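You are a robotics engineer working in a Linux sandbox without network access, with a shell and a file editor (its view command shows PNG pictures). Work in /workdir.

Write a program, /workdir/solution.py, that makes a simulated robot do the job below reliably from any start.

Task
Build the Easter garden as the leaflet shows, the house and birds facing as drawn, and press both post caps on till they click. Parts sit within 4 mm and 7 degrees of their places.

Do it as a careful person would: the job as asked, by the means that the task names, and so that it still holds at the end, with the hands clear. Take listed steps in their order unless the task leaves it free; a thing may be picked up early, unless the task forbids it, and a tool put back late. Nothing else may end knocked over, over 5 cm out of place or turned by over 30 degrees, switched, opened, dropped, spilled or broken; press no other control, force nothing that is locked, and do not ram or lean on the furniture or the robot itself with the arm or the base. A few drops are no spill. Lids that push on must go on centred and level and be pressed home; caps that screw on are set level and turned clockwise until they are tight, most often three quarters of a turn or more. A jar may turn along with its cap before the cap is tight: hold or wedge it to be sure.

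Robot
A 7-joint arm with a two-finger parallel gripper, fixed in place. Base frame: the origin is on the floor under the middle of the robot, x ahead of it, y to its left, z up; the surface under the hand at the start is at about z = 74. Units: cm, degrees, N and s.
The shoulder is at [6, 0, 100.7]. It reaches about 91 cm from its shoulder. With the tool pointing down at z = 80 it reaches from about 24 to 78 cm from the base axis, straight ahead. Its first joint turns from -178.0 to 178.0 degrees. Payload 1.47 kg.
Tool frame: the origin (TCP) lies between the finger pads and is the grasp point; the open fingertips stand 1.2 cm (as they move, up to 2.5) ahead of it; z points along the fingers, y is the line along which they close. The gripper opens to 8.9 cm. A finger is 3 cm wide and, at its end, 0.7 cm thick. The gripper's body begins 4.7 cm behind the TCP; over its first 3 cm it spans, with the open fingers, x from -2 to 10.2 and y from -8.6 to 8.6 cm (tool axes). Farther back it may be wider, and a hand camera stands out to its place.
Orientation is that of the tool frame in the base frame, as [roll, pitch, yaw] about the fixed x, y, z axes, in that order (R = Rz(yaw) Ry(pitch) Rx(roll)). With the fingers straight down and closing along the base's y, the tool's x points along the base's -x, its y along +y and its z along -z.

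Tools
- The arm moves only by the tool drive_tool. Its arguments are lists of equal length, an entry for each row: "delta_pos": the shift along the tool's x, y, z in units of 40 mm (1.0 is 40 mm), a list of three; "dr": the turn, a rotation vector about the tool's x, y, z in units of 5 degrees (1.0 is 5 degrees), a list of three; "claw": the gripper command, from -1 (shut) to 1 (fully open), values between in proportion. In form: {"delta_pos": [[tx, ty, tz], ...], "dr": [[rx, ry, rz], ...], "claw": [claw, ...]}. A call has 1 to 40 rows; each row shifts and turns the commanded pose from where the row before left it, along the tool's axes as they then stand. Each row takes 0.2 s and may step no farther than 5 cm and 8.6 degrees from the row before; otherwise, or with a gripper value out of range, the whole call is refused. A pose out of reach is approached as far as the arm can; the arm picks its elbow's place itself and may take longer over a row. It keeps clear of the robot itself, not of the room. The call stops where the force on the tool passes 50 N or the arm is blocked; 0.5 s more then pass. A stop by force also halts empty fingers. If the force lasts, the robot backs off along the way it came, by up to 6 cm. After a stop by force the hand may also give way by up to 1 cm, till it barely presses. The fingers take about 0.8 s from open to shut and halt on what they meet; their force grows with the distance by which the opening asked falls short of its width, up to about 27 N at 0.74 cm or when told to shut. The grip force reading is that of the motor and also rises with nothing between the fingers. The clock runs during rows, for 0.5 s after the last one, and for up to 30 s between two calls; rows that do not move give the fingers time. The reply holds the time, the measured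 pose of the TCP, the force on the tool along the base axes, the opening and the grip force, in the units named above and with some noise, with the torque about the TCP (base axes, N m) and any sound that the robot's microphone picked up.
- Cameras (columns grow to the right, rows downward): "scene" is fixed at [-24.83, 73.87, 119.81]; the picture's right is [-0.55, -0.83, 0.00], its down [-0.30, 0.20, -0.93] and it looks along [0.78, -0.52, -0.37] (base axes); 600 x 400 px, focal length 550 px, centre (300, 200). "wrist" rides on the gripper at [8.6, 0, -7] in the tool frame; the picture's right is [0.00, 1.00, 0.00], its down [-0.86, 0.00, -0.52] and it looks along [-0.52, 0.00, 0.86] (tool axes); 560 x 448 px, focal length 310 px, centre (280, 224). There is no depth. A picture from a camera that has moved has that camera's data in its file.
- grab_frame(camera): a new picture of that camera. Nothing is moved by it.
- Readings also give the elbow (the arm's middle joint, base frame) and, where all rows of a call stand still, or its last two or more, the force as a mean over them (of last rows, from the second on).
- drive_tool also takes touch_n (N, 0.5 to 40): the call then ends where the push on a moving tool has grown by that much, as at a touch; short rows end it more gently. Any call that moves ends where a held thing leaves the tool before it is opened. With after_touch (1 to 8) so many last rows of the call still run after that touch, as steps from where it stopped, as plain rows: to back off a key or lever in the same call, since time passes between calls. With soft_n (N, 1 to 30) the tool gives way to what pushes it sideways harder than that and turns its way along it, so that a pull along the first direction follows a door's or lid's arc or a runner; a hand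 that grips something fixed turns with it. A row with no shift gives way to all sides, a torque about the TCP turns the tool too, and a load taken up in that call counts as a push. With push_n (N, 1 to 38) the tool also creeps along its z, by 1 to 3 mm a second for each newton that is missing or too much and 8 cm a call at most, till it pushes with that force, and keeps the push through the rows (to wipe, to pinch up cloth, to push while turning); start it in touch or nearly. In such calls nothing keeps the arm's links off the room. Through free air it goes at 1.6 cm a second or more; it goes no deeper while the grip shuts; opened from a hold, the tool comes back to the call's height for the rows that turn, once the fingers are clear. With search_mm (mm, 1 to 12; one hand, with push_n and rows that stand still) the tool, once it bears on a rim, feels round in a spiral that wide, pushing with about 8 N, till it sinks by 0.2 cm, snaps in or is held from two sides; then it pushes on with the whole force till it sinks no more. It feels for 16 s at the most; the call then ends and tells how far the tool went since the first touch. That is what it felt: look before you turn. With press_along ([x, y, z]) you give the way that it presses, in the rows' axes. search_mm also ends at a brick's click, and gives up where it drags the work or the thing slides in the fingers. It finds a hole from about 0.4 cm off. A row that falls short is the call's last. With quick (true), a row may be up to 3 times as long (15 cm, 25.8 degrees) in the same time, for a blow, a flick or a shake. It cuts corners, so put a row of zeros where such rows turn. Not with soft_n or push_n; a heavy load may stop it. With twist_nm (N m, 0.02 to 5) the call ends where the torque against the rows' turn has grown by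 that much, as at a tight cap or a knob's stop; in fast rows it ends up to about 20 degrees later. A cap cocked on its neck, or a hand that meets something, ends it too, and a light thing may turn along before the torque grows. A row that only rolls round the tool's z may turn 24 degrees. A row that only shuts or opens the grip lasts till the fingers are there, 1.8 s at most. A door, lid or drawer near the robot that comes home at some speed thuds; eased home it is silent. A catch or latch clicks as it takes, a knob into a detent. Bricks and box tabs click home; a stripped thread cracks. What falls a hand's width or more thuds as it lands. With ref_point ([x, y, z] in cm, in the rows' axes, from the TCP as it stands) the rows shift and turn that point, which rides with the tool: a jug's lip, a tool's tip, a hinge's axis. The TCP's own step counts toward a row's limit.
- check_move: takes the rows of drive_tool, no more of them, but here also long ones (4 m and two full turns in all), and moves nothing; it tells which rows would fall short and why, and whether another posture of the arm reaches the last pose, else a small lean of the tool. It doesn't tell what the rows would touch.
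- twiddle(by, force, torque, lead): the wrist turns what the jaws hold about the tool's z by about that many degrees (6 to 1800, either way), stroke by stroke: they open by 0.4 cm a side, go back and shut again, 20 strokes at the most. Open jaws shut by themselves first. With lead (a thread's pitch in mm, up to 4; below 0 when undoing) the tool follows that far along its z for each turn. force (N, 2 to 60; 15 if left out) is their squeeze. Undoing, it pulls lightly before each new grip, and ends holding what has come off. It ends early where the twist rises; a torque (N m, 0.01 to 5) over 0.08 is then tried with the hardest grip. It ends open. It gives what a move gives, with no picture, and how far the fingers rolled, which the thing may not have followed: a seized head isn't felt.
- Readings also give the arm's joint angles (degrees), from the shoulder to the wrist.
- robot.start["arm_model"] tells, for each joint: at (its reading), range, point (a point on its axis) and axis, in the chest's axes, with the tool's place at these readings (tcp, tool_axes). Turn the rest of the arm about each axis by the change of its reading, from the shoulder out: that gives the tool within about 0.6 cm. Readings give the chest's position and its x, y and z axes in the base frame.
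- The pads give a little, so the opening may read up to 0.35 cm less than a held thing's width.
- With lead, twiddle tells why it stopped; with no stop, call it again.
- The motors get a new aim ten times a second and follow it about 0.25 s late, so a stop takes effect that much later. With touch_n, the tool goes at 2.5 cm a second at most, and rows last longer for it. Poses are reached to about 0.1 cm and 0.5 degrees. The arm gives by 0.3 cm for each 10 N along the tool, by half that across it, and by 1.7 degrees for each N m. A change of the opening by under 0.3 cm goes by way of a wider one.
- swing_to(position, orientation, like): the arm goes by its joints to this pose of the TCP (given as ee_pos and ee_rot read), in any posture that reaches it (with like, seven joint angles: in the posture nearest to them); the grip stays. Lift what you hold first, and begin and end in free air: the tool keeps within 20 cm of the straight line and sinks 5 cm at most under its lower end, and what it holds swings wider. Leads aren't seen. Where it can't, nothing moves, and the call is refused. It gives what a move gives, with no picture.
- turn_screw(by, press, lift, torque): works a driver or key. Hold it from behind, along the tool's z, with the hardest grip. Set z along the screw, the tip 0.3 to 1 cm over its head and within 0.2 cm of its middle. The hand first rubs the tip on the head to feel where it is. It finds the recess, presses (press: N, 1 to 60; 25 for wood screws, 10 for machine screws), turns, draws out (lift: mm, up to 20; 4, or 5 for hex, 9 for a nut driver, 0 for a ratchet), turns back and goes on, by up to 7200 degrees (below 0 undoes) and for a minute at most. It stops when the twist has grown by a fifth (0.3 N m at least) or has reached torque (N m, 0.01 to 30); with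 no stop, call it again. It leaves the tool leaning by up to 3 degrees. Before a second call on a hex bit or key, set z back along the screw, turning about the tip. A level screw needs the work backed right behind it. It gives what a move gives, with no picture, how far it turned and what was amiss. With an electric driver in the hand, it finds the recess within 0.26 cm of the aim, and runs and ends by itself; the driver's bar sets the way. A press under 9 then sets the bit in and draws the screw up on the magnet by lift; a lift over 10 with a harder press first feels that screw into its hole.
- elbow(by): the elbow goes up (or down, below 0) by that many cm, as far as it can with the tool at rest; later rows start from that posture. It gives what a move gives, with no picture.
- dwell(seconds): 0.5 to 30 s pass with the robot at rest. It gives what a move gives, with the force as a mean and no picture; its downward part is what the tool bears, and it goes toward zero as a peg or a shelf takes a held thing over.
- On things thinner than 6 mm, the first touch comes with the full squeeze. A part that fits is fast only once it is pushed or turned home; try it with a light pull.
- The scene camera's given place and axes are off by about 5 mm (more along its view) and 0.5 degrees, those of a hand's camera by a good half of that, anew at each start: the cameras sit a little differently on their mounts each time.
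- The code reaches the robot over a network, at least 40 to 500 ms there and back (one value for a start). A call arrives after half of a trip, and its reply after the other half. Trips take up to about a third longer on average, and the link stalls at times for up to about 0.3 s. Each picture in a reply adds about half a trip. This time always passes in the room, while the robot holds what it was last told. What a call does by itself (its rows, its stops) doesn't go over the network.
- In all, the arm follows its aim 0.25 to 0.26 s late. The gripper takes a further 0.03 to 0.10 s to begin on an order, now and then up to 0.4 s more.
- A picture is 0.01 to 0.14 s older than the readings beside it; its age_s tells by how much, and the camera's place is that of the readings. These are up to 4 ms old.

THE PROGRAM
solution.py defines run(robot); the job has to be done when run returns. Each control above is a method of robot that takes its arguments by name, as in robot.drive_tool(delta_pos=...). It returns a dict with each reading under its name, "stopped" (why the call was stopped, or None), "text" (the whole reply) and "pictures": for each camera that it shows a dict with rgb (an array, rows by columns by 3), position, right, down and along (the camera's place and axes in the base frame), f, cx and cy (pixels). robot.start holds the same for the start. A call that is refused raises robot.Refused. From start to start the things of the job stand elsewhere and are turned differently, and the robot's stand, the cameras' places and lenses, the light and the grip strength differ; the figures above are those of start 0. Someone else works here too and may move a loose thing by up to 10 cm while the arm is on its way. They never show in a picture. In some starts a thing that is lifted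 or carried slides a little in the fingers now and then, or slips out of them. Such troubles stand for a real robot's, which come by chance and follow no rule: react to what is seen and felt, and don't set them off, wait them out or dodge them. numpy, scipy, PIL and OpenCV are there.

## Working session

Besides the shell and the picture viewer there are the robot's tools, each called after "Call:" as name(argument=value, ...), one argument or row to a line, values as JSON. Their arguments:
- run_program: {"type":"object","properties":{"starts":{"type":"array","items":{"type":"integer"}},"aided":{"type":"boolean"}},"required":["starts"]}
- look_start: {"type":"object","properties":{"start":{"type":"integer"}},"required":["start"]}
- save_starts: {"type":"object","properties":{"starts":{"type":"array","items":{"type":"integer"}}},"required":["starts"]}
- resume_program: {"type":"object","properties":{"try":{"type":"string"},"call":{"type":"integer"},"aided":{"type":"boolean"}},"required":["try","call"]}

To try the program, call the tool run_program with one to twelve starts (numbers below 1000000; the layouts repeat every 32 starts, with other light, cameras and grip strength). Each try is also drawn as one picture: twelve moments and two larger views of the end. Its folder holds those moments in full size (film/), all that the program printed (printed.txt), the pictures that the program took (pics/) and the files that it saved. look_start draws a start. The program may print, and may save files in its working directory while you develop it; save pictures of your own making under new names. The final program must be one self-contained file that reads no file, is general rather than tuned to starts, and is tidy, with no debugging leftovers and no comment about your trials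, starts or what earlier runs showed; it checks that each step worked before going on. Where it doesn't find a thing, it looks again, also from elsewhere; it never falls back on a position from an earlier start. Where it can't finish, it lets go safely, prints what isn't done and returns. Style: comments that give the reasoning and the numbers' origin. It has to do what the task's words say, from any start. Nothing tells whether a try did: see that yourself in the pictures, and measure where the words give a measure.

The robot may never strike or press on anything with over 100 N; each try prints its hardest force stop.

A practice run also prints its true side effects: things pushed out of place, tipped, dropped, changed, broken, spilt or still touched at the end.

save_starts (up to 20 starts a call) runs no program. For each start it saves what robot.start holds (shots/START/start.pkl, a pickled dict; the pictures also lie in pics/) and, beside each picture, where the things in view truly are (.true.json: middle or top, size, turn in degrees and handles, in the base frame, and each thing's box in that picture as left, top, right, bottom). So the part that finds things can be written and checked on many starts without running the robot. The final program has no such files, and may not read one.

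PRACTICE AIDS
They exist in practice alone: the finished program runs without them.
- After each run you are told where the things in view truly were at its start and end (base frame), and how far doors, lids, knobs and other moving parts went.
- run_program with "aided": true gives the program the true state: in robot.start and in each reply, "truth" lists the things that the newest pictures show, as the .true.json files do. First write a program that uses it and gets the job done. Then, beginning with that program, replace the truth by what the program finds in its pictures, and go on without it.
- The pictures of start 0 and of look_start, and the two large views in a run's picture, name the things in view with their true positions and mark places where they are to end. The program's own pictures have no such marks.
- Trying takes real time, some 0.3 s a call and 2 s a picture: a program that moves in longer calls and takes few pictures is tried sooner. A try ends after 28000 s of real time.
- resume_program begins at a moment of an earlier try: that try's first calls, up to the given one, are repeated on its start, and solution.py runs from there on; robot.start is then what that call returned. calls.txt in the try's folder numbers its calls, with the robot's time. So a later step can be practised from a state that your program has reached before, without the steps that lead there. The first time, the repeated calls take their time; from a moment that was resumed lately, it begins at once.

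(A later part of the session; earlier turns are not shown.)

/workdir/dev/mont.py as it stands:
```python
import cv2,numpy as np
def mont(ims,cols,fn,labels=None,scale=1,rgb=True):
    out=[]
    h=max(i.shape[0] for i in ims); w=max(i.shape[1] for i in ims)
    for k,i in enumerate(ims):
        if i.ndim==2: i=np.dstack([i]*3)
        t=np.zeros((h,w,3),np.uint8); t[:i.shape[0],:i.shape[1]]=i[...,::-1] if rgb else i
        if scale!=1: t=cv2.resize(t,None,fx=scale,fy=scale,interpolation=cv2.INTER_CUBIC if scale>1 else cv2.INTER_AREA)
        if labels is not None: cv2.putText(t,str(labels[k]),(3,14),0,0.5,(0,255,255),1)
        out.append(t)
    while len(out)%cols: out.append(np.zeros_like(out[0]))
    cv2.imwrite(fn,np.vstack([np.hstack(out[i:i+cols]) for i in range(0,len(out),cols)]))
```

```bash
cd /workdir; cat src/e_find.py src/e_world.py src/f_arm.py
```

```text
# ---------------------------------------------------------------------------------------------
# Finding things by their paint
# ---------------------------------------------------------------------------------------------

TABLE_Z = 74.0  # from the robot's sheet; the plate's fit gives the exact height


def green_patches(view):
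    """The picture's green patches, largest first, as outlines at the height of the plate's top."""
    hue, saturation, value = cv2.split(cv2.cvtColor(cv2.blur(view.rgb, (3, 3)), cv2.COLOR_RGB2HSV))
    green = ((hue > 38) & (hue < 78) & (saturation > 45) & (value > 35)).astype(np.uint8)
    contours, _ = cv2.findContours(cv2.morphologyEx(green, cv2.MORPH_OPEN, np.ones((3, 3))), cv2.RETR_EXTERNAL, cv2.CHAIN_APPROX_NONE)
    return [view.on_level(c[:, 0], TABLE_Z + MAT_THICKNESS + PLATE_TOP)[:, :2]
            for c in sorted(contours, key=cv2.contourArea, reverse=True)[:4] if cv2.contourArea(c) > 150]


def plate_in(view):
    """The plate's rough pose, if the picture shows all of it."""
    for patch in green_patches(view):
        corners = cv2.boxPoints(cv2.minAreaRect(patch.astype(np.float32)))
        short, long = sorted(np.diff(corners[:3], axis=0), key=np.linalg.norm)
        if abs(np.linalg.norm(long) - 28) < 2.5 and abs(np.linalg.norm(short) - 15) < 2.5:
            poses = [pose((*corners.mean(0), TABLE_Z + MAT_THICKNESS), turn(UP, np.degrees(np.arctan2(long[1], long[0])) + half))
                     for half in (0, 180)]
            # The outline fits either way round; the holes tell the back from the front.
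            fits = [fit(PLATE, T, [view], near(T, PLATE.middle, 1, (0.1, 0.1, 3)), (8, 5, 3, 2)) for T in poses]
            T, support = max(fits, key=lambda f: f[1])
            if support > 0.6:
                return T
    return None


# Hue (degrees) and saturation, the scatter along and across the saturation's direction, and the
# brightness as a multiple of the mat's with the scatter of its logarithm. The mat is taken as grey.
PAINTS = {
    "mat": (0, 0.0, 0.05, 0.04, 0.95, 0.40), "table": (35, 0.37, 0.06, 0.015, 2.3, 0.40),
    "wood": (35, 0.43, 0.06, 0.02, 2.2, 0.40), "green": (109, 0.53, 0.10, 0.025, 2.1, 0.40),
    "hole": (110, 0.40, 0.35, 0.30, 0.6, 0.60), "white": (44, 0.07, 0.05, 0.03, 2.9, 0.28),
    "cream": (42, 0.27, 0.04, 0.012, 2.6, 0.28), "brown": (25, 0.40, 0.08, 0.05, 0.8, 0.30),
    "yellow": (45, 0.74, 0.09, 0.04, 2.5, 0.30), "orange": (22, 0.68, 0.11, 0.04, 1.9, 0.40),
    "red": (3, 0.68, 0.10, 0.025, 2.1, 0.35), "pink": (344, 0.38, 0.05, 0.03, 2.6, 0.30),
    "purple": (273, 0.40, 0.06, 0.035, 1.9, 0.35), "blue": (210, 0.50, 0.08, 0.035, 2.3, 0.35),
    "teal": (182, 0.52, 0.12, 0.05, 1.7, 0.35), "stem": (118, 0.41, 0.08, 0.04, 1.25, 0.35),
    "black": (40, 0.25, 0.25, 0.10, 0.6, 0.50), "glare": (37, 0.27, 0.06, 0.02, 3.8, 0.15),
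}
ANY_PAINT = -2.5  # log density of a colour that nothing explains, on the scale of Evidence.likeness
SURE = 3.0  # no pixel counts for more than this, for or against


class Evidence:
    """How much better each pixel of a view suits a paint than what is known to be there."""

    def __init__(self, view, world, skip=()):
        self.view, self.cache = view, {}
        expected, blocked = self.sketch(world, skip)
        self.open = view.clear & ~blocked
        rgb = view.rgb / world.tint.astype(np.float32)
        hue, saturation, self.value = cv2.split(cv2.cvtColor(rgb, cv2.COLOR_RGB2HSV))
        self.chroma = cv2.polarToCart(saturation, hue, angleInDegrees=True)
        # Dark pixels are grainy, and a clipped channel bends the hue.
        self.doubt = (1.5 / (self.value + 5)) ** 2 + np.float32(0.05 ** 2) * (view.rgb.max(2) > 248)
        levels = [self.value[::4, ::4][(expected == k)[::4, ::4] & self.open[::4, ::4]] / paint[4]
                  for k, paint in enumerate(PAINTS.values())]
        self.brightness = np.log((self.value + 1) / np.float32(np.median(np.concatenate(levels + [[55.0]]))))
        self.known = np.full(expected.shape, ANY_PAINT, np.float32)
        for k, paint in enumerate(PAINTS):
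            # Beyond the table (255) lie the grey floor and the robot's stand; the table may shine.
            also = {"mat": 255, "white": 255, "glare": list(PAINTS).index("table")}.get(paint, k)
            where = (expected == k) | (expected == also)
            where = cv2.dilate(where.astype(np.uint8), np.ones((5, 5), np.uint8)) > 0
            self.known[where] = np.maximum(self.known[where], self.likeness(paint, where))

    def sketch(self, world, skip):
        """The paint that each pixel should show, by its index, and where the leaflet fills the picture."""
        view, index = self.view, list(PAINTS).index
        rows, columns = np.mgrid[1.5:view.size[1]:4, 1.5:view.size[0]:4]
        pixels = np.c_[columns.ravel(), rows.ravel()]
        x, y, _ = apply(inv(world.kit), view.on_level(pixels, world.kit[2, 3])).T
        ground = np.where((abs(x) < 39) & (y > -7) & (y < 26), index("mat"), np.where(y > TABLE_FRONT, index("table"), 255))
        leaflet = np.zeros(len(pixels), bool)
        if world.leaflet.T is not None:
            leaflet = hidden([(LEAFLET, world.leaflet.T)], view.T[:3, 3], view.T[:3, 3] + 300 * view.rays(pixels))
        expected, blocked = (cv2.resize(a.astype(np.uint8).reshape(rows.shape), tuple(view.size), interpolation=cv2.INTER_NEAREST)
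                             for a in (ground, leaflet))
        for model, T in world.shapes(world.mat, world.leaflet, *skip):
            eye = apply(inv(T), view.T[:3, 3])
            for solid in model.bulk + [s for s in model.solids if s.mark and s.middle @ eye > 0 or s.paint == "hole"]:
                points = apply(T, solid.points)
                if apply(inv(view.T), points)[:, 2].min() > 1:
                    cv2.fillConvexPoly(expected, cv2.convexHull(view.pixels(points).round().astype(np.int32)), index(solid.paint))
        return expected, cv2.dilate(blocked, np.ones((9, 9), np.uint8)) > 0

    def likeness(self, paint, where=...):
        """The log density of the pixels' colours under a paint, with long tails for glints and shadows."""
        hue, saturation, along, across, level, spread = PAINTS[paint]
        c, s = float(np.cos(np.radians(hue))), float(np.sin(np.radians(hue)))
        a, b = self.chroma[0][where], self.chroma[1][where]
        along, across = along ** 2 + self.doubt[where], across ** 2 + self.doubt[where]
        off = (a * c + b * s - saturation) ** 2 / along + (b * c - a * s) ** 2 / across
        shade = ((self.brightness[where] - float(np.log(level))) / spread) ** 2
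        return -4 * np.log1p(off / 6) - 2.5 * np.log1p(shade / 4) - 0.5 * np.log(along * across * spread ** 2) - 4.5

    def of(self, paint):
        if paint not in self.cache:
            self.cache[paint] = np.clip(self.likeness(paint) - self.known, -SURE, SURE) * self.open
        return self.cache[paint]


def spot(model, evidences, world, centre=None, within=np.inf):
    """Places where several views show the paint of the model's main solid in about its size, best first."""
    size = -model.core.distance(model.core.middle[None])[0]
    places, maps = [], []
    for evidence in evidences:
        view = evidence.view
        width = max(3, int(1.6 * max(size, 0.5) * view.f / max(view.T[2, 3] - world.kit[2, 3], 12))) | 1
        inner, outer = (cv2.blur(evidence.of(model.core.paint), (k * width, k * width)) for k in (1, 5))
        maps.append(inner - np.maximum(outer, 0))
        smooth = cv2.GaussianBlur(inner, (0, 0), width / 3)
        rows, columns = np.nonzero((inner > 0.3) & (smooth >= cv2.dilate(smooth, np.ones((width, width), np.uint8))))
        best = np.argsort(-maps[-1][rows, columns])[:25]
        places += [view.on_level(np.c_[columns[best], rows[best]], world.kit[2, 3] + z) for z in np.arange(0, 8, 0.7)]
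    places = np.vstack(places)
    x, y, _ = apply(inv(world.kit), places).T
    above = places[:, 2] - world.ground.at(places)
    keep = (abs(x) < 62) & (y > TABLE_FRONT - 3) & (y < 48) & (above > size - 0.6) & (above < model.core.middle[2] + 2.5)
    if centre is not None:
        keep &= np.linalg.norm(places - centre, axis=1) < within
    places, total, count = places[keep], -0.03 * abs(above[keep] - size), 0.5  # in doubt, it lies on the ground
    for evidence, merit in zip(evidences, maps):
        pixels = evidence.view.pixels(places)
        columns, rows = np.clip(pixels.round(), 0, evidence.view.size - 1).astype(int).T
        seen = evidence.view.shows(pixels) & evidence.open[rows, columns]
        total, count = total + seen * np.maximum(merit[rows, columns], -1.5), count + seen
    merit, chosen = total / count ** 0.75, []
    for k in np.argsort(-merit):
        if merit[k] > 0.2 and all(np.linalg.norm(places[k] - other) > 1 + 1.5 * size for other in chosen):
            chosen.append(places[k])
    return chosen[:4]


def search_poses(model, place, evidences, world, rng):
    """Poses with the model's main solid near the place that cover its paints well, best first.

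    Random turns each climb on their own, so that poses which look alike all stay in the race.
    """
    sides, points, solids, areas = model.aspects
    points, corners = points - np.float32(model.core.middle), np.float32(model.corners - model.core.middle)
    paints, paint_of = np.unique(model.paints[:-1], return_inverse=True)
    maps = [np.array([cv2.copyMakeBorder(cv2.blur(e.of(p), (3, 3)), 1, 1, 1, 1, cv2.BORDER_CONSTANT) for p in paints]) for e in evidences]

    def clearance(R, p):
        outer = corners @ np.float32(R.transpose(0, 2, 1)) + np.float32(p[:, None])
        return (outer[..., 2] - world.ground.at(outer)).min(1)

    def merits(R, p):
        total = -0.5 * areas.mean() * np.minimum(clearance(R, p) ** 2, 1)
        for evidence, stack in zip(evidences, maps):
            view = evidence.view
            axes, eye = view.T[:3, :3], view.T[:3, 3]
            side = (((eye - p)[:, None] @ R)[:, 0] @ sides.T).argmax(1)
            seen = points[side] @ np.float32(R.transpose(0, 2, 1) @ axes) + np.float32((p - eye) @ axes)[:, None]
            at = np.clip(seen[..., :2] / seen[..., 2:] * view.f + np.float32(view.centre + 1.5), 0, view.size + 1).astype(np.int32)
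            total += areas[side] * stack[paint_of[solids[side]], at[..., 1], at[..., 0]].mean(1)
        return total

    R = Rotation.random(1500, rng).as_matrix()
    R[:120] = [turn(UP, 3 * k) for k in range(120)]
    p = place + rng.normal(0, 0.15, (len(R), 3))
    sight = unit(sum(unit(e.view.T[:3, 3] - place) for e in evidences) + 0.3 * UP)
    p[::2] -= np.outer(clearance(R[::2], p[::2]) / sight[2], sight)  # half of them start on the ground
    merit = merits(R, p)
    for kept, degrees, shift in [(200, 14, 0.35)] * 3 + [(90, 9, 0.2)] * 5 + [(40, 5, 0.1)] * 8:
        best = np.argsort(-merit)[:kept]
        R, p, merit = R[best], p[best], merit[best]
        for turning, shifting in ((1, 0.3), (0, 1), (0.6, 0.6)):
            R1 = Rotation.from_rotvec(rng.normal(0, turning * np.radians(degrees), (kept, 3))).as_matrix() @ R
            p1 = p + rng.normal(0, shifting * shift, (kept, 3))
            merit1 = merits(R1, p1)
            better = merit1 > merit
            R[better], p[better], merit[better] = R1[better], p1[better], merit1[better]
    return [pose(p[k] - R[k] @ model.core.middle, R[k]) for k in np.argsort(-merit)]


def paint_merit(model, T, evidences, others=()):
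    """The evidence summed over all that the views should show of the model, and that area (both in cm^2)."""
    total = area = 0.0
    for evidence in evidences:
        view = evidence.view
        eye, corners = view.T[:3, 3], view.pixels(apply(T, model.corners))
        low, high = np.maximum(corners.min(0) - 2, 0).astype(int), np.minimum(corners.max(0) + 3, view.size).astype(int)
        if (high <= low).any():
            continue
        scale = np.linalg.norm(apply(T, model.middle) - eye) / view.f
        step = max(1, int(0.035 * model.radius / scale))
        rows, columns = np.mgrid[low[1] // step * step:high[1]:step, low[0] // step * step:high[0]:step].reshape(2, -1)
        rays = view.rays(np.c_[columns, rows])
        depth, solid = cast(model.solids, apply(inv(T), eye), rays @ T[:3, :3])
        seen = (solid >= 0) & evidence.open[rows, columns]
        seen[seen] = ~hidden(others, eye, eye + rays[seen] * depth[seen, None], 0.3)
        for k in np.unique(solid[seen]):
            here = seen & (solid == k)
            total += evidence.of(model.paints[k])[rows[here], columns[here]].sum() * (step * scale) ** 2
        area += seen.sum() * (step * scale) ** 2
    return total, area


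def differ(model, T, other):
    """How far two poses of a model are apart (cm, degrees), leaving out turns that change nothing."""
    turned = angle(T[:3, 2], other[:3, 2]) if model.round else min(turn_size((T @ S)[:3, :3], other[:3, :3]) for S in model.symmetries)
    return np.linalg.norm(apply(T, model.middle) - apply(other, model.middle)), turned


class Sighting:
    """A pose fitted to some views, and how well their edges and paints bear it out."""

    def __init__(self, model, T, evidences, others, prior=None, reaches=(4, 2.5, 1.5)):
        prior = prior or near(T, model.middle, 0.5, 15)
        self.T, self.support = fit(model, T, [e.view for e in evidences], prior, reaches, others)
        paint, self.area = paint_merit(model, self.T, evidences, others)
        self.paint = paint / max(self.area, 1e-6)
        self.merit = paint + SURE * self.support * self.area

    @property
    def holds(self):
        return self.support > 0.45 and self.paint > 0.3


def recognise(model, place, evidences, world, others, rng, thorough):
    """The best sighting of a model near a place."""
    evidences = [e for e in evidences if e.view.shows(e.view.pixels(place), -20)] or evidences
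    others = [(m, T) for m, T in others if m is not MAT]
    guesses = []
    for T in search_poses(model, place, evidences, world, rng):
        if len(guesses) < 4 and all(differ(model, T, guess)[1] > 25 for guess in guesses):
            guesses.append(T)
    best = max((Sighting(model, T, evidences, others) for T in guesses), key=lambda s: s.merit)
    if thorough:
        # A beak, a door or a peg is too small to steer the search, so try the poses that differ only in those.
        def turned(R):
            return best.T @ pose(model.core.middle) @ pose(R=R) @ pose(-model.core.middle)

        tumbled = [turned(R) for R in Rotation.create_group("O").as_matrix() if R[2, 2] < 0.5]
        tumbled.sort(key=lambda T: -paint_merit(model, T, evidences, others)[0])
        spun = [] if model.round else [turned(turn(UP, a)) for a in np.arange(22.5, 360 / len(model.symmetries) - 1, 22.5)]
        best = max([best] + [Sighting(model, T, evidences, others) for T in tumbled[:4] + spun], key=lambda s: s.merit)
        best = Sighting(model, best.T, evidences, others, reaches=(2, 1.5, 1.5))
    if angle(best.T[:3, 2], UP) < 12:
        # A part that stands on level ground is plumb, which the pictures of a round one hardly tell.
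        middle = apply(best.T, model.middle)
        R = turn_between(best.T[:3, 2], UP) @ best.T[:3, :3]
        T = pose(middle - R @ model.middle, R)
        plumb = Sighting(model, T, evidences, others, near(T, model.middle, 0.5, (0.01, 0.01, 15)), (2.5, 1.5))
        if plumb.merit > best.merit - 0.12 * best.area:
            best = plumb
    return best


def find_leaflet(evidences, world, rng):
    """The pose at which the leaflet's face covers what isn't table, and the ground before it is bare."""
    face = [(x, 0.5 + 0.44 * up, 0.9 * up) for x in (-20.3, -14, -7, 0, 7, 14, 20.3) for up in (0.2, 1, 3, 8)]
    bare = [(x, -0.6, 0) for x in np.linspace(-20, 20, 14)] + [(x, y, 0) for x in (-21.8, 21.8, -24, 24) for y in (0, 0.5, 1)]
    points, sign = np.array(face + bare), np.r_[np.ones(len(face)), -np.ones(len(bare))]
    maps = [cv2.blur(np.where(e.known == ANY_PAINT, SURE, e.of("white")) * e.open, (3, 3)) for e in evidences]
    tries = rng.uniform((-25, 22, -25), (25, 45, 25), (6000, 3))
    for spread in (1.5, 1, 0.6, 0.3, 0.15):
        turns = Rotation.from_rotvec(np.outer(np.radians(tries[:, 2]), UP)).as_matrix()
        placed = apply(world.kit, points @ turns.transpose(0, 2, 1) + np.c_[tries[:, :2], np.full(len(tries), -MAT_THICKNESS)][:, None])
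        merit = 0.0
        for evidence, strange in zip(evidences, maps):
            pixels = evidence.view.pixels(placed)
            at = np.clip(pixels.round(), 0, evidence.view.size - 1).astype(int)
            merit = merit + (strange[at[..., 1], at[..., 0]] * evidence.view.shows(pixels)) @ sign
        best = tries[np.argsort(-merit)[:20]]
        tries = np.repeat(best, 40, 0) + rng.normal(0, spread, (800, 3))
    return world.kit @ pose((*best[0, :2], -MAT_THICKNESS), turn(UP, best[0, 2]))


# ---------------------------------------------------------------------------------------------
# What is known about the table
# ---------------------------------------------------------------------------------------------

class Thing:
    """Something on the table. T is None while its place is unknown or it is in the hand."""

    def __init__(self, name, model, T=None):
        self.name, self.model, self.T = name, model, T


class Relief:
    """The height of everything on the table, on a grid in the kit's frame."""

    CELL = 0.1
    LOW, HIGH = np.array([-70.0, -25.0]), np.array([70.0, 65.0])

    def __init__(self, kit, shapes):
        self.from_base, self.wider = inv(kit), {}
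        self.size = ((self.HIGH - self.LOW) / self.CELL).round().astype(int)
        self.heights = np.full(self.size, kit[2, 3] - MAT_THICKNESS, np.float32)
        for model, T in shapes:
            for solid in model.bulk:
                self.add(solid, self.from_base @ T, kit[2, 3])

    def add(self, solid, T, base):
        cells = (apply(T, solid.points)[:, :2] - self.LOW) / self.CELL
        low, high = np.clip([np.floor(cells.min(0)), np.ceil(cells.max(0)) + 1], 0, self.size).astype(int)
        if (high <= low).any():
            return
        covered = np.zeros(high - low, np.uint8)
        cv2.fillConvexPoly(covered, cv2.convexHull((16 * (cells - low)[:, ::-1]).round().astype(np.int32)), 1, shift=4)
        i, j = np.array(np.nonzero(covered)) + low[:, None]
        normals = solid.planes[:, :3] @ T[:3, :3].T
        upper = normals[:, 2] > 0.1
        normals, offsets = normals[upper], solid.planes[upper, 3] - normals[upper] @ T[:3, 3]
        top = (-((np.c_[i, j] * self.CELL + self.LOW) @ normals[:, :2].T + offsets) / normals[:, 2]).min(1)
        self.heights[i, j] = np.maximum(self.heights[i, j], top + base)

    def at(self, points, margin=0.0):
        """The greatest height within `margin` of each point."""
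        if margin not in self.wider:
            width = 2 * round(margin / self.CELL) + 1
            self.wider[margin] = cv2.dilate(self.heights, cv2.getStructuringElement(cv2.MORPH_ELLIPSE, (width, width)))
        cells = (points @ np.float32(self.from_base[:2, :3].T) + np.float32(self.from_base[:2, 3] - self.LOW)) / self.CELL
        cells = np.clip(cells + 0.5, 0, self.size - 1).astype(np.int32)
        return self.wider[margin][cells[..., 0], cells[..., 1]]


class World:
    def __init__(self, plate, views):
        self.kit = plate @ inv(PLATE_AT)
        self.mat, self.holders = Thing("mat", MAT, self.kit), Thing("holders", HOLDERS, self.kit)
        self.plate, self.leaflet = Thing("plate", PLATE, plate), Thing("leaflet", LEAFLET)
        self.parts = []
        self.ground = Relief(self.kit, self.shapes())
        # The mat is grey, so its colour in the pictures is the tint of the light and the camera.
        bare = apply(self.kit, box(np.arange(-37.0, 38), (-5, -3, 3, 24.5), (0,)))
        seen = [view.rgb[tuple(pixels[view.shows(pixels)].astype(int).T[::-1])] for view in views for pixels in [view.pixels(bare)]]
        self.tint = np.median(np.vstack(seen) / (np.vstack(seen).mean(1, keepdims=True) + 1e-3), axis=0)

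    def things(self, *skip):
        return [t for t in (self.mat, self.holders, self.plate, self.leaflet, *self.parts) if t.T is not None and t not in skip]

    def shapes(self, *skip):
        return [(t.model, t.T) for t in self.things(*skip)]


# ---------------------------------------------------------------------------------------------
# Moving the arm
# ---------------------------------------------------------------------------------------------

class Arm:
    """The robot's controls in terms of poses. Rows add to the commanded pose, so that is kept as `aim`."""

    WIDEST = 8.88
    GIVE = np.array([0.015, 0.015, 0.03])  # cm per N across and along the tool

    def __init__(self, robot):
        self.robot, self.kinematics = robot, Kinematics(robot.start)
        self.read(robot.start)
        self.aim, self.asked_gap, self.mount = self.T, self.gap, np.eye(4)
        self.camera = inv(self.T) @ View(robot.start["pictures"]["wrist"], self.mount).T

    def read(self, reply):
        self.T = pose(reply["ee_pos"], Rotation.from_euler("xyz", reply["ee_rot"], degrees=True).as_matrix())
        self.q, self.force = np.array(reply["joint angles"], float), np.array(reply["force"], float)
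        self.gap, self.squeeze = reply["finger_gap"], reply["grasp_force"]
        self.stopped, self.text = reply["stopped"], reply["text"]

    def swing(self, T, q):
        self.read(self.robot.swing_to(position=T[:3, 3].tolist(), like=q.tolist(),
                                      orientation=Rotation.from_matrix(T[:3, :3]).as_euler("xyz", degrees=True).tolist()))
        self.aim = self.T if self.stopped else T

    def drive(self, shifts, turns, **options):
        """Rows in cm and degrees."""
        claw = float(np.clip(2 * self.asked_gap / self.WIDEST - 1, -1, 1))
        self.read(self.robot.drive_tool(delta_pos=(np.array(shifts) / 4).tolist(), dr=(np.array(turns) / 5).tolist(),
                                        claw=[claw] * len(shifts), **options))
        if self.stopped or "push_n" in options:
            load = self.force @ self.T[:3, :3] * (np.linalg.norm(self.force) > 3)
            self.aim = self.T @ pose(-self.GIVE * load)

    def line(self, T, step=1.5, **options):
        """Goes straight to T in rows of `step` cm (0.2 s each)."""
        move = inv(self.aim) @ T
        twist = Rotation.from_matrix(move[:3, :3]).as_rotvec()
        rows = int(np.clip(np.ceil(max(np.linalg.norm(move[:3, 3]) / step, np.degrees(np.linalg.norm(twist)) / 4)), 1, 40))
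        shifts = Rotation.from_rotvec(np.outer(np.arange(rows), -twist / rows)).apply(move[:3, 3] / rows)
        self.aim = T
        self.drive(shifts, [np.degrees(twist) / rows] * rows, **options)

    def stay(self, rows, **options):
        self.drive(np.zeros((rows, 3)), np.zeros((rows, 3)), **options)

    def set_gap(self, gap):
        self.asked_gap = min(gap, self.WIDEST)
        self.stay(1)

    def look(self):
        return View(self.robot.grab_frame(camera="wrist")["pictures"]["wrist"], self.mount, self.T, self.gap)

    def looking(self, target, along, distance, top, lift=0.0):
        """The tool's pose for the camera to look at the target, the picture's top toward `top`.

        `lift` (degrees) puts the target above the picture's middle, away from the fingers.
        """
        right = unit(np.cross(along, top))
        axes = np.array([right, np.cross(along, right), along]).T @ turn(X_AXIS, -lift)
        return pose(target - distance * along, axes) @ inv(self.camera)
```

```bash
cd /workdir; cat src/g_plan.py; cat dev/t10.py dev/t_survey.py dev/build.sh
```

```text
# ---------------------------------------------------------------------------------------------
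# Planning: room for the hand, routes, viewpoints and grasps
# ---------------------------------------------------------------------------------------------

# Points on a finger and on its knuckle: along the tool's x, outward from the pad, back from the tip.
FINGER = np.array([(x, out, back) for x in np.linspace(-1.5, 1.5, 5)
                   for back, thick in ((0, 0.72), (0.6, 0.9), (1.2, 1.1), (1.9, 1.3), (2.7, 1.4), (3.5, 1.45), (4.3, 1.5))
                   for out in (0, thick)])
KNUCKLE = np.array([(x, out, back) for x in (-1.8, -0.6, 0.6, 1.8)
                    for out, back in ((1, 4.4), (2, 4.4), (2.8, 5.2), (3.6, 6.2), (4.2, 7.4), (4.2, 8.6))])
# Points on the rest of the hand, from the robot's sheet and the scene camera's pictures.
HAND = np.vstack([box((-2.1, 0, 2.1), np.linspace(-5, 5, 7), (-4.7,)),
                  *[box((-half, half), np.linspace(-5, 5, 6), (z,)) for half, z in ((2.6, -7), (3.4, -9.5), (3.9, -12), (3.9, -15))],
                  lathe([(4.5, -18), (4.8, -21), (5, -24), (5, -28)], sides=10),
                  box((-6, -4), (-1.8, 0, 1.8), (-8, -10.3, -12.5)),  # the block on the back of the hand
                  box((7, 9, 11), (-1.6, 0, 1.6), (-6.2, -10)), box((5.5,), (0,), (-10.5,))])  # the camera


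def both_sides(points, gaps):
    """Finger points in the tool's frame for each of the gaps."""
    gaps = np.reshape(gaps, (-1, 1))
    x, y, z = np.broadcast_arrays(points[:, 0], gaps / 2 + points[:, 1], fingertip(gaps) - points[:, 2])
    return np.concatenate([np.stack([x, y, z], -1), np.stack([x, -y, z], -1)], 1)


def carried(tools, points):
    return np.float32(points) @ np.float32(tools[:, :3, :3].transpose(0, 2, 1)) + np.float32(tools[:, None, :3, 3])


def headroom(relief, tools, points, margin):
    """For each tool pose, how high the lowest of the points stays over all that is within `margin` of it."""
    placed = carried(tools, points)
    return (placed[..., 2] - relief.at(placed, margin)).min(1)


def room(relief, tools, gaps):
    """The free width (cm, in steps) beside the fingers at each tool pose; below 0 where the hand doesn't fit."""
    free, gaps = np.full(len(tools), -1.0), np.broadcast_to(gaps, len(tools))
    left = np.nonzero(headroom(relief, tools, HAND, 1.2) > 0.6)[0]
    left = left[headroom(relief, tools[left], both_sides(KNUCKLE, gaps[left]), 0.5) > 0.3]
    for margin in (0.0, 0.2, 0.4, 0.7):
        left = left[headroom(relief, tools[left], both_sides(FINGER, gaps[left]), margin) > 0.1]
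        free[left] = margin
    return free


def cramp(free):
    """The cost of so little room."""
    return np.interp(free, (0, 0.2, 0.4, 0.7), (6, 2.5, 0.8, 0))


def along_tool(tools, distance):
    moved = np.array(tools)
    moved[..., :3, 3] += np.reshape(distance, np.shape(distance) + (1,)) * moved[..., :3, 2]
    return moved


class Router:
    """Postures and swings that keep the arm, the hand and what it holds off everything."""

    def __init__(self, kinematics, world):
        self.kinematics, self.world = kinematics, world

    def arm_clear(self, relief, q):
        """Whether the wrist and forearm stay off the table's things, and the hand off the robot."""
        tools, joints, _ = self.kinematics.forward(q)
        wrist, elbow, shoulder = joints[:, 5], joints[:, 3], self.kinematics.shoulder
        links = np.stack([wrist, 0.7 * wrist + 0.3 * elbow, 0.4 * wrist + 0.6 * elbow], 1)
        clear = (links[..., 2] - relief.at(links, 6.0)).min(1) > 6  # these links are up to 6 cm in radius
        hand = np.concatenate([carried(tools, HAND[::3]), wrist[:, None]], 1)
        for a, b, radius in ((shoulder - 30 * UP, shoulder, 12.0), (shoulder, elbow, 12.0), (elbow, links[:, 1], 7.0)):
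            a, b = (np.broadcast_to(end, wrist.shape)[:, None] for end in (a, b))
            share = np.clip(((hand - a) * (b - a)).sum(-1) / ((b - a) ** 2).sum(-1), 0, 1)
            clear &= np.linalg.norm(hand - a - share[..., None] * (b - a), axis=-1).min(1) > radius
        return clear

    def postures(self, relief, tools, seeds=None):
        q, reached = self.kinematics.inverse(tools, seeds)
        return q, reached & self.arm_clear(relief, q)

    def in_reach(self, tools):
        """A quick first test: the flange's place lies in the shell that the arm can reach."""
        distance = np.linalg.norm(along_tool(tools, -24.7)[..., :3, 3] - self.kinematics.shoulder, axis=-1)
        return (distance > 17) & (distance < 73)

    def swings(self, relief, q0, T0, T1, load):
        """Lifts at both ends and the swings between them, or None. `load` holds all points that ride with the tool.

        A swing goes straight in the joints and may sag, so it is tried ever higher and in more pieces.
        """
        def lift(T):
            return max(0.0, 2.0 - headroom(relief, T[None], load, 2.0)[0])

        for extra, pieces in itertools.product((0, 3, 7, 12, 20), (1, 2, 4)):
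            ends = [shifted(T, (lift(T) + extra) * UP) for T in (T0, T1)]
            (qa,), start_ok = self.kinematics.inverse(ends[0], q0)
            (qb,), end_ok = self.postures(relief, ends[1])
            if not (start_ok[0] and end_ok[0]):
                continue
            share = np.linspace(0, 1, pieces + 1)[1:-1, None]
            q = qa + share * (qb - qa)
            between = self.kinematics.forward(q)[0]
            between[:, 2, 3] = np.maximum(between[:, 2, 3], max(ends[0][2, 3], ends[1][2, 3]))
            q, reached = self.kinematics.inverse(between, q) if len(q) else (q, np.ones(0, bool))
            q = np.vstack([qa, q, qb])
            path = np.vstack([np.linspace(a, b, 4 + int(np.abs(b - a).max() / 3)) for a, b in zip(q, q[1:])])
            tools = self.kinematics.forward(path)[0]
            level = tools[:, 2, 3].min() > min(ends[0][2, 3], ends[1][2, 3]) - 3
            if reached.all() and level and headroom(relief, tools, load, 1.5).min() > 1.2 and self.arm_clear(relief, path).all():
                return ends[0], list(zip([*between, ends[1]], q[1:]))
        return None


# Where the fingers may close on each part: the point midway between the pads, the closing
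# direction (None: any way across the part's axis), the width there, and a cost for lesser holds.
HOLDS = {
    POST: [((0, 0, z), axis, 1.6, cost) for z, cost in ((3.2, 0), (4.0, 0.3)) for axis in (X_AXIS, Y_AXIS)],
    PICKET: [((0, 0, z), axis, width, cost) for z in (4.2, 5.6) for axis, width, cost in ((Y_AXIS, 0.5, 0), (X_AXIS, 1.8, 0.5))],
    RAIL: [((x, 0, z), Y_AXIS, 1.7, abs(x) / 3) for x in (0, -3.4, 3.4) for z in (0.3, 0.5)] + [((0, 0, 0.4), UP, 0.8, 3)],
    CAP: [((0, 0, 0.95), None, 2.02, 0)],
    HOUSE: [((0, 0, z), axis, width, 0) for z in (3.4, 4.6) for axis, width in ((X_AXIS, 4.8), (Y_AXIS, 4.0))],
    ROOF: [((0, 0, 1.2), Y_AXIS, 4.8, 0), ((0, 0, 0.2), X_AXIS, 6.2, 3)],
    HEN: [((0, 0, 2.75), Y_AXIS, 2.6, 0), ((0.18, 0, 4.6), X_AXIS, 4.88, 3), ((0, 0, 2.75), X_AXIS, 3.98, 3)],
    CHICK: [((0, 0, 2.28), None, 2.9, 0)],
    EGG: [((0, 0, 2.49), None, 2.6, 0)],
    **{tulip: [((0, 0, 6.0), None, 2.15, 0), ((0, 0, 3.2), None, 0.6, 1)] for tulip in TULIPS.values()},
}


class Grasps:
    """All ways to hold a part that lies at T, as the tool's poses in the part's frame."""

    PLAY = 0.4  # cm between each open finger and the part

    def __init__(self, model, T):
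        up = T[2, :3]
        skin = np.vstack([model.points, model.aspects[1].reshape(-1, 3)[::23]])
        found = []
        for centre, axis, width, cost in HOLDS[model]:
            if axis is not None:
                axes = [axis, -axis]
            else:  # a standing part is taken from any side, a lying one with the fingers about level
                level = unit(np.cross(UP, up) + 1e-6 * X_AXIS)
                axes = [turn(UP, a) @ level for a in (np.arange(0, 360, 15) if abs(up[2]) > 0.8 else (0, 20, -20, 180, 160, 200))]
            for y in (a for a in axes if abs(a @ up) < 0.65):
                down = unit(y * (y @ up) - up)
                for lean, x, depth in itertools.product(np.arange(-70, 71, 10), (-0.9, -0.45, 0, 0.45, 0.9), (0.4, 0.6, 0.9, 1.4, 2.2)):
                    found.append((*centre, *y, *down, lean, x, depth, width, cost))
        found = np.reshape(found, (-1, 14))
        centre, y, down, (lean, x, depth, width, cost) = found[:, :3], found[:, 3:6], found[:, 6:9], found[:, 9:].T
        z = down * np.cos(np.radians(lean))[:, None] + np.cross(y, down) * np.sin(np.radians(lean))[:, None]
        tools = np.tile(np.eye(4), (len(found), 1, 1))
        tools[:, :3, :3] = np.stack([np.cross(y, z), y, z], -1)
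        tip = fingertip(width)
        tools[:, :3, 3] = centre - x[:, None] * tools[:, :3, 0] - (tip - depth)[:, None] * z
        seen = (np.float32(skin) - np.float32(tools[:, None, :3, 3])) @ np.float32(tools[:, :3, :3])
        ahead, aside = seen[..., 2] - np.float32(tip[:, None]), np.abs(seen[..., 0])
        pinched, passed = ((np.abs(seen[..., 1]) * ((aside < 1.5 + slack) & (ahead < slack))).max(1) for slack in (0.15, 0.4))
        # Nothing wider than the hold may come between the pads, and nothing may reach the palm.
        fits = (pinched < width / 2 + 0.09) & (np.where(aside < 12, seen[..., 2], 0).min(1) > -3.9)
        self.tools, self.width = tools[fits], width[fits]
        self.opening = np.minimum(2 * (np.maximum(passed, width / 2) + self.PLAY), Arm.WIDEST)[fits]
        self.cost = (cost + 1.2 * x ** 2 + np.interp(depth, (0.4, 0.6, 0.9, 1.4, 2.2), (4, 1.2, 0.3, 0, 0.1)))[fits]

    def costs_at(self, relief, router, T, among, lean_weight):
        """What it costs to have the hand at each grasp with the part at T (inf where it can't be)."""
        cost = np.full(len(self.tools), np.inf)
        tools = T @ self.tools
        lean = angle(tools[:, :3, 2], -UP)
        among = np.nonzero(among & (lean < 72) & router.in_reach(tools))[0]
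        free = room(relief, tools[among], self.opening[among])
        for back, gaps in ((0, self.width), (1.5, self.opening), (3, self.opening)):
            among, free = among[free >= 0], free[free >= 0]
            free = np.minimum(free, room(relief, along_tool(tools[among], -back), gaps[among]))
        cost[among[free >= 0]] = (cramp(free) + lean_weight * (lean[among] / 45) ** 2)[free >= 0]
        return cost


class Move:
    """A grasp and the pose to which it takes the part."""

    def __init__(self, grasps, k, goal, cost):
        self.tool, self.width, self.opening = grasps.tools[k], grasps.width[k], grasps.opening[k]
        self.goal, self.cost = goal, cost


def plan_move(model, T, goals, relief, router, shunned=()):
    """The cheapest move of a part from T to one of the goals (pairs of a pose and a cost), or None.

    `shunned` holds tool poses that went badly; grasps like them come last.
    """
    grasps = Grasps(model, T)
    picking = grasps.cost + grasps.costs_at(relief, router, T, np.ones(len(grasps.tools), bool), 0.7)
    for tool in shunned:
        picking += 5 * (turn_size((T @ grasps.tools)[:, :3, :3], tool[:3, :3]) < 20)
    costs = np.array([picking + extra + grasps.costs_at(relief, router, goal, np.isfinite(picking), 1.5) for goal, extra in goals])
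    order = np.argsort(costs, axis=None)[:np.isfinite(costs).sum()]
    which, ks = np.unravel_index(order, costs.shape)
    # Grasps that differ only in where they meet the pads stand or fall together, so keep the best of each.
    _, first = np.unique(np.c_[which, grasps.tools[ks, :3, :3].reshape(-1, 9).round(2)], axis=0, return_index=True)
    first = np.sort(first)[:900]
    for batch in np.array_split(first, len(first) // 100 + 1) if len(first) else ():
        tools = np.vstack([T @ grasps.tools[ks[batch]], np.array([goals[g][0] for g in which[batch]]) @ grasps.tools[ks[batch]]])
        above = along_tool(tools, -3.0)
        above[:, 2, 3] += 3
        q, good = router.postures(relief, above)
        q, reached = router.postures(relief, tools, q)
        strain = strain_of(q).reshape(2, -1).sum(0)
        total = np.where((good & reached).reshape(2, -1).all(0), costs[which[batch], ks[batch]] + strain, np.inf)
        if np.isfinite(total.min()):
            best = batch[total.argmin()]
            return Move(grasps, ks[best], goals[which[best]][0], total.min())
    return None


def strain_of(q):
    """A cost for postures that are twisted, folded tight or nearly stretched, where small moves go badly."""
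    return ((q[:, 2] / 60) ** 2 + 0.3 * (q[:, 4] / 90) ** 2 + 0.3 * (q[:, 6] / 160) ** 4
            + (np.maximum(q[:, 3] - 155, 0) / 10) ** 2 + (np.maximum(45 - q[:, 3], 0) / 15) ** 2)
from lib import *
rng=np.random.default_rng(0)
def goal(x,y,z,a=0): return PLATE_AT@pose((x,y,z),turn(UP,a))
class R: pass
for s in map(int,sys.argv[1:]):
    K,vs=cal_views(f'008_start{s}'); W=World(K@PLATE_AT,vs)
    r=R(); r.start=pickle.load(open(f'../shots/{s}/start.pkl','rb')); arm=Arm(r); router=Router(arm.kinematics,W)
    fence=[Thing('post',POST,K@pose((*p,.2))) for p in RACKED_POSTS]+[Thing('picket',PICKET,K@pose((*p,.1))) for p in RACKED_PICKETS]+[Thing('rail',RAIL,K@pose((0,0,.8)))]; W.parts=list(fence)
    W.leaflet.T=find_leaflet([Evidence(v,W) for v in vs],W,rng); L={}
    for name,m in [('roof',ROOF),('house',HOUSE),('hen',HEN),('chick',CHICK),('chick2',CHICK),('egg',EGG),('cap',CAP),('cap2',CAP)]+list(TULIPS.items()):
        ev=[Evidence(v,W) for v in vs]; b=max((recognise(m,c,ev,W,W.shapes(),rng,False) for c in spot(m,ev,W)[:3]),key=lambda b:b.merit); W.parts.append(Thing(name,m,b.T)); L[name]=W.parts[-1]
    steps=list(zip(fence,[goal(x,FENCE_Y,.9) for x in POST_XS]+[goal(x,FENCE_Y,.8) for x in PICKET_XS]+[goal(0,FENCE_Y,5.6)]))
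    steps+=[(L['cap'],goal(-12,FENCE_Y,6.4)),(L['cap2'],goal(12,FENCE_Y,6.4)),(L['house'],goal(*HOUSE_HOLE,.9)),(L['roof'],goal(*HOUSE_HOLE,6.59))]+[(L[p],goal(*h,.8)) for p,h in TULIP_HOLES.items()]
    steps+=[(L['hen'],goal(*HEN_HOLE,.9)),(L['chick'],goal(*CHICK_HOLES[0],.9,-90)),(L['chick2'],goal(*CHICK_HOLES[1],.9,-90)),(L['egg'],goal(*EGG_HOLE,.9))]
    print('start',s)
    for p,G in steps:
        t0=time.time(); rel=Relief(K,W.shapes(p)); t1=time.time(); mv=plan_move(p.model,p.T,[(K@G@S,0) for S in p.model.symmetries],rel,router)
        txt='NONE'
        if mv:
            a,b=inv(K)@p.T@mv.tool,inv(K)@mv.goal@mv.tool; txt=f'cost {mv.cost:.1f} w {mv.width} lean {angle(a[:3,2],-UP):.0f} cam {a[:3,0].round(1)} -> {angle(b[:3,2],-UP):.0f} cam {b[:3,0].round(1)}'
        if p.name not in('picket',) or not mv: print(f'  {p.name:7s}',apply(inv(K)@p.T,p.model.middle)[:2].round(0),f'tilt {angle(p.T[:3,2],UP):3.0f}',txt,f'{t1-t0:.1f} {time.time()-t1:.1f}s')
        p.T=K@G

import pickle
np.set_printoptions(precision=2,suppress=True,linewidth=200)
def run(robot):
    arm=Arm(robot); pics=[]
    def go(T):
        q,ok=arm.kinematics.inverse(T)
        if not ok[0]: print('no IK'); return False
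        arm.swing(T,q[0]); return True
    def look(tag):
        o=robot.grab_frame(camera='wrist'); p=o['pictures']['wrist']
        pics.append(dict(pic=p,cam='wrist',T=arm.T,gap=arm.gap,tag=tag,truth=o.get('truth'))); return View(p,arm.mount,arm.T,arm.gap)
    sc=View(robot.start['pictures']['scene'],np.eye(4))
    c=green_patches(sc)[0].mean(0); p=np.r_[c,76.6]
    go(arm.looking(p,-UP,42,np.r_[c,0],8)); v=look('first'); plate=plate_in(v)
    K=plate@inv(PLATE_AT); vs=[v]
    for (u,w,d,dirn) in ((-32,12,36,(0,0)),(-4,16,24,(.7,.1)),(0,15,22,(0,.6)),(4,16,24,(-.7,.1)),(16,8,36,(0,0)),(34,3,36,(0,0)),(34,24,36,(0,0))):
        p=apply(K,(u,w,0)); along=K[:3,:3]@unit((*dirn,-1)); eye=p-d*along
        if go(arm.looking(p,along,d,np.r_[eye[:2],0],8)): vs.append(look('survey'))
    plate,s=calibrate(plate,vs); K=plate@inv(PLATE_AT)
    print(K[:3,3],np.degrees(np.arctan2(K[1,0],K[0,0])).round(2),round(s,2),arm.mount[:3,3])
    pickle.dump(pics,open('log.pkl','wb')); pickle.dump((K,arm.mount),open('cal.pkl','wb'))
#!/bin/bash
cd /workdir; cat src/*.py "$@" > solution.py; python3 -m py_compile solution.py
```

```bash
cd /workdir; cat dev/lib.py; cat dev/t9.py; ls runs v | head -120
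```

```text
import glob,os,pickle,time,sys,json
_src=os.path.join(os.path.dirname(os.path.abspath(__file__)),'..','src')
for _f in sorted(glob.glob(_src+'/*.py')): exec(compile(open(_f).read(),_f,'exec'))
from mont import mont
np.set_printoptions(precision=3,suppress=True,linewidth=200)
def overlay(things,v,S=2,at=None,half=None,gamma=.75,col=(0,255,255),others=()):
    if at is None: M=np.array([[S,0,(S-1)/2],[0,S,(S-1)/2]]); size=tuple((v.size*S).astype(int))
    else: c=v.pixels(at); M=np.array([[S,0,half*S-S*c[0]],[0,S,half*S-S*c[1]]]); size=(int(2*half*S),)*2
    im=cv2.warpAffine(v.rgb,M,size,flags=cv2.INTER_CUBIC); im=(255*(im/255.)**gamma).astype(np.uint8)
    for m,T in things:
        p,n=outline(m,T,v,others)
        for q in v.pixels(apply(T,p))@M[:,:2].T+M[:,2]: cv2.circle(im,tuple(np.round(q).astype(int)),1 if S>2 else 0,col,-1)
    return im
def views_of(run,mount=None):
    mount=np.eye(4) if mount is None else mount; L=pickle.load(open(f'/workdir/runs/{run}/log.pkl','rb'))
    out=[]
    for l in L:
        v=View(l['pic'],mount,l['T'],l['gap']) if l['cam']=='wrist' else View(l['pic'],np.eye(4)); v.tag=l.get('tag'); v.truth=l.get('truth'); v.cam=l['cam']; out.append(v)
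    return out
def yaw(T): return np.degrees(np.arctan2(T[1,0],T[0,0]))
def cal_views(run):
    K,m=pickle.load(open(f'/workdir/runs/{run}/cal.pkl','rb')); return K,views_of(run,m)
def topview(vs,K,z=0,S=8,U=(-58,58),W=(-16,52),grid=10):
    u,w=np.meshgrid(np.arange(U[0],U[1],1/S),np.arange(W[1],W[0],-1/S)); X=apply(K,np.stack([u,w,u*0+z],-1)); best=np.full(u.shape,1e9); im=np.zeros(u.shape+(3,),np.uint8)
    for v in vs:
        p=v.pixels(X); d=np.linalg.norm((X-v.T[:3,3])[...,:2],axis=-1)/(v.T[2,3]-74); ok=v.shows(p,1)&(d<best); best[ok]=d[ok]
        im[ok]=cv2.remap(v.rgb,p.astype(np.float32),None,cv2.INTER_LINEAR)[ok]
    for k in range(-60,60,grid):
        if U[0]<k<U[1]: im[::5,int((k-U[0])*S)]=255; cv2.putText(im,str(k),(int((k-U[0])*S),im.shape[0]-3),0,.4,(255,255,0))
        if W[0]<k<W[1]: im[int((W[1]-k)*S),::5]=255; cv2.putText(im,str(k),(2,int((W[1]-k)*S)),0,.4,(255,255,0))
    return im
def shape_fit(fn,par,free,items,dof=(),reaches=(5,3,2,1.5),sig=.5):
    """items: list of [T,views]; fits shared shape parameters and each item's pose"""
    par=dict(par); par0=dict(par); E=np.eye(6)[list(dof)]; nd=len(dof)
    def pts(raw,key):
        k,i,j,t=key; P=[np.asarray(r[0],float) for r in raw]; off=np.cumsum([0]+[len(p) for p in P]); P=np.vstack(P); return P[off[k]+i]*(1-t)[:,None]+P[off[k]+j]*t[:,None]
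    for reach in reaches:
        m=Model(*fn(**par)); own=np.concatenate([[k]*len(s.ends) for k,s in enumerate(m.solids)]); ends=np.vstack([s.ends for s in m.solids]); D=[]
        for n,(T,vs) in enumerate(items):
            for mt in match(m,T,vs,reach):
                a,d=m.edges[:,0],m.edges[:,1]-m.edges[:,0]; t=((mt[1][:,None]-a)*d).sum(-1)/(d*d).sum(-1); e=np.linalg.norm(a+np.clip(t,0,1)[...,None]*d-mt[1][:,None],axis=-1).argmin(1)
                D.append((n,mt,(own[e],ends[e,0],ends[e,1],t[np.arange(len(e)),e])))
        def un(x): return {**par,**dict(zip(free,x))},[nudged(T,x[len(free)+n*nd:len(free)+n*nd+nd]@E if nd else np.zeros(6),T[:3,3]) for n,(T,_) in enumerate(items)]
        def res(x):
            p,Ts=un(x); raw=fn(**p)
            return np.concatenate([misses(Ts[n],mt[0],pts(raw,key),mt[2],mt[3])*mt[4] for n,mt,key in D]+[[(p[k]-par0[k])/sig for k in free]])
        s=least_squares(res,np.r_[[par[k] for k in free],np.zeros(nd*len(items))],loss='cauchy',f_scale=max(.3,reach/5),max_nfev=12)
        par,Ts=un(s.x)
        for it,T in zip(items,Ts): it[0]=T
    print(fn.__name__,'med',np.median(np.abs(s.fun)).round(2),{k:round(float(par[k]),3) for k in free}); return par
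import inspect
def defaults(fn): return {k:p.default for k,p in inspect.signature(fn).parameters.items()}
def labels(v,things,step=1):
    yy,xx=np.mgrid[:448:step,:560:step]; rays=v.rays(np.c_[xx.ravel(),yy.ravel()]); best=np.full(len(rays),np.inf); lab=np.full(len(rays),'',object)
    for m,T in things:
        d,k=cast(m.solids,apply(inv(T),v.T[:3,3]),rays@T[:3,:3]); w=d<best; best[w]=d[w]; lab[w]=m.paints[k[w]]
    return lab.reshape(xx.shape)
def truth_of(s):
    out={}
    for f in glob.glob(f'/workdir/shots/{s%32}/pics/*.true.json'):
        for t in json.load(open(f))['things']: out[(t['name'],*t['centre'])]=t
    return list(out.values())
NAMES={'hen house':HOUSE,'hen house roof':ROOF,'wooden hen':HEN,'peg chick':CHICK,'garden egg':EGG,'post cap':CAP,'fence picket':PICKET,'fence post':POST,'fence rail':RAIL}
def vs_truth(m,T,truth):
    c=apply(T,m.middle); cand=[t for t in truth if NAMES.get(t['name'])is m or ('tulip' in t['name'] and m in TULIPS.values())]
    cand=[t for t in cand if np.linalg.norm(t['centre']-c)<4]
    tilt=angle(T[:3,2],UP)
    if not cand: return f'tilt {tilt:.0f}'
    t=min(cand,key=lambda t:np.linalg.norm(t['centre']-c)); per=360/len(m.symmetries)
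    y=yaw(T)+90*(m is CHICK) if not m.round else np.degrees(np.arctan2(T[1,2],T[0,2]))+90
    if m.round: per=360
    return f"d {np.round(c-t['centre'],2)} tilt {tilt:.0f}/{t['tilt']} dyaw {(y-t['yaw']+per/2)%per-per/2:.1f}"
from lib import *
rng=np.random.default_rng(0); ims=[]
for s in map(int,sys.argv[1:]):
    K,vs=cal_views(f'008_start{s}'); W=World(K@PLATE_AT,vs); t0=time.time(); tr=truth_of(s)
    W.parts=[Thing('post',POST,K@pose((*p,.2))) for p in RACKED_POSTS]+[Thing('picket',PICKET,K@pose((*p,.1))) for p in RACKED_PICKETS]+[Thing('rail',RAIL,K@pose((0,0,.8)))]
    W.leaflet.T=find_leaflet([Evidence(v,W) for v in vs],W,rng); L=inv(K)@W.leaflet.T; print(s,'leaflet',L[:2,3],yaw(L),time.time()-t0)
    for name,m in [('roof',ROOF),('house',HOUSE),('hen',HEN),('chick',CHICK),('chick',CHICK),('egg',EGG),('cap',CAP),('cap',CAP)]+list(TULIPS.items()):
        t0=time.time(); ev=[Evidence(v,W) for v in vs]; c=spot(m,ev,W); t1=time.time()
        if not c: print('  ',name,'none'); continue
        b=recognise(m,c[0],ev,W,W.shapes(),rng,False); W.parts.append(Thing(name,m,b.T))
        print(f'   {name:6s}',apply(inv(K)@b.T,m.middle).round(1),f'sup {b.support:.2f} paint {b.paint:.1f} area {b.area:.0f}',vs_truth(m,b.T,tr),f'{t1-t0:.1f} {time.time()-t1:.1f}s')
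    ims+=[overlay([(p.model,p.T) for p in W.parts]+[(LEAFLET,W.leaflet.T)],vs[k],1.5) for k in (-3,-1)]
mont(ims,2,'../v/a.png')
runs:
004_start1
005_start22
005_start4
006_start4
007_start22
008_start0
008_start10
008_start11
008_start2
008_start3
008_start5
008_start6
008_start7
008_start8
008_start9

v:
a.png
b.png
c.png
```

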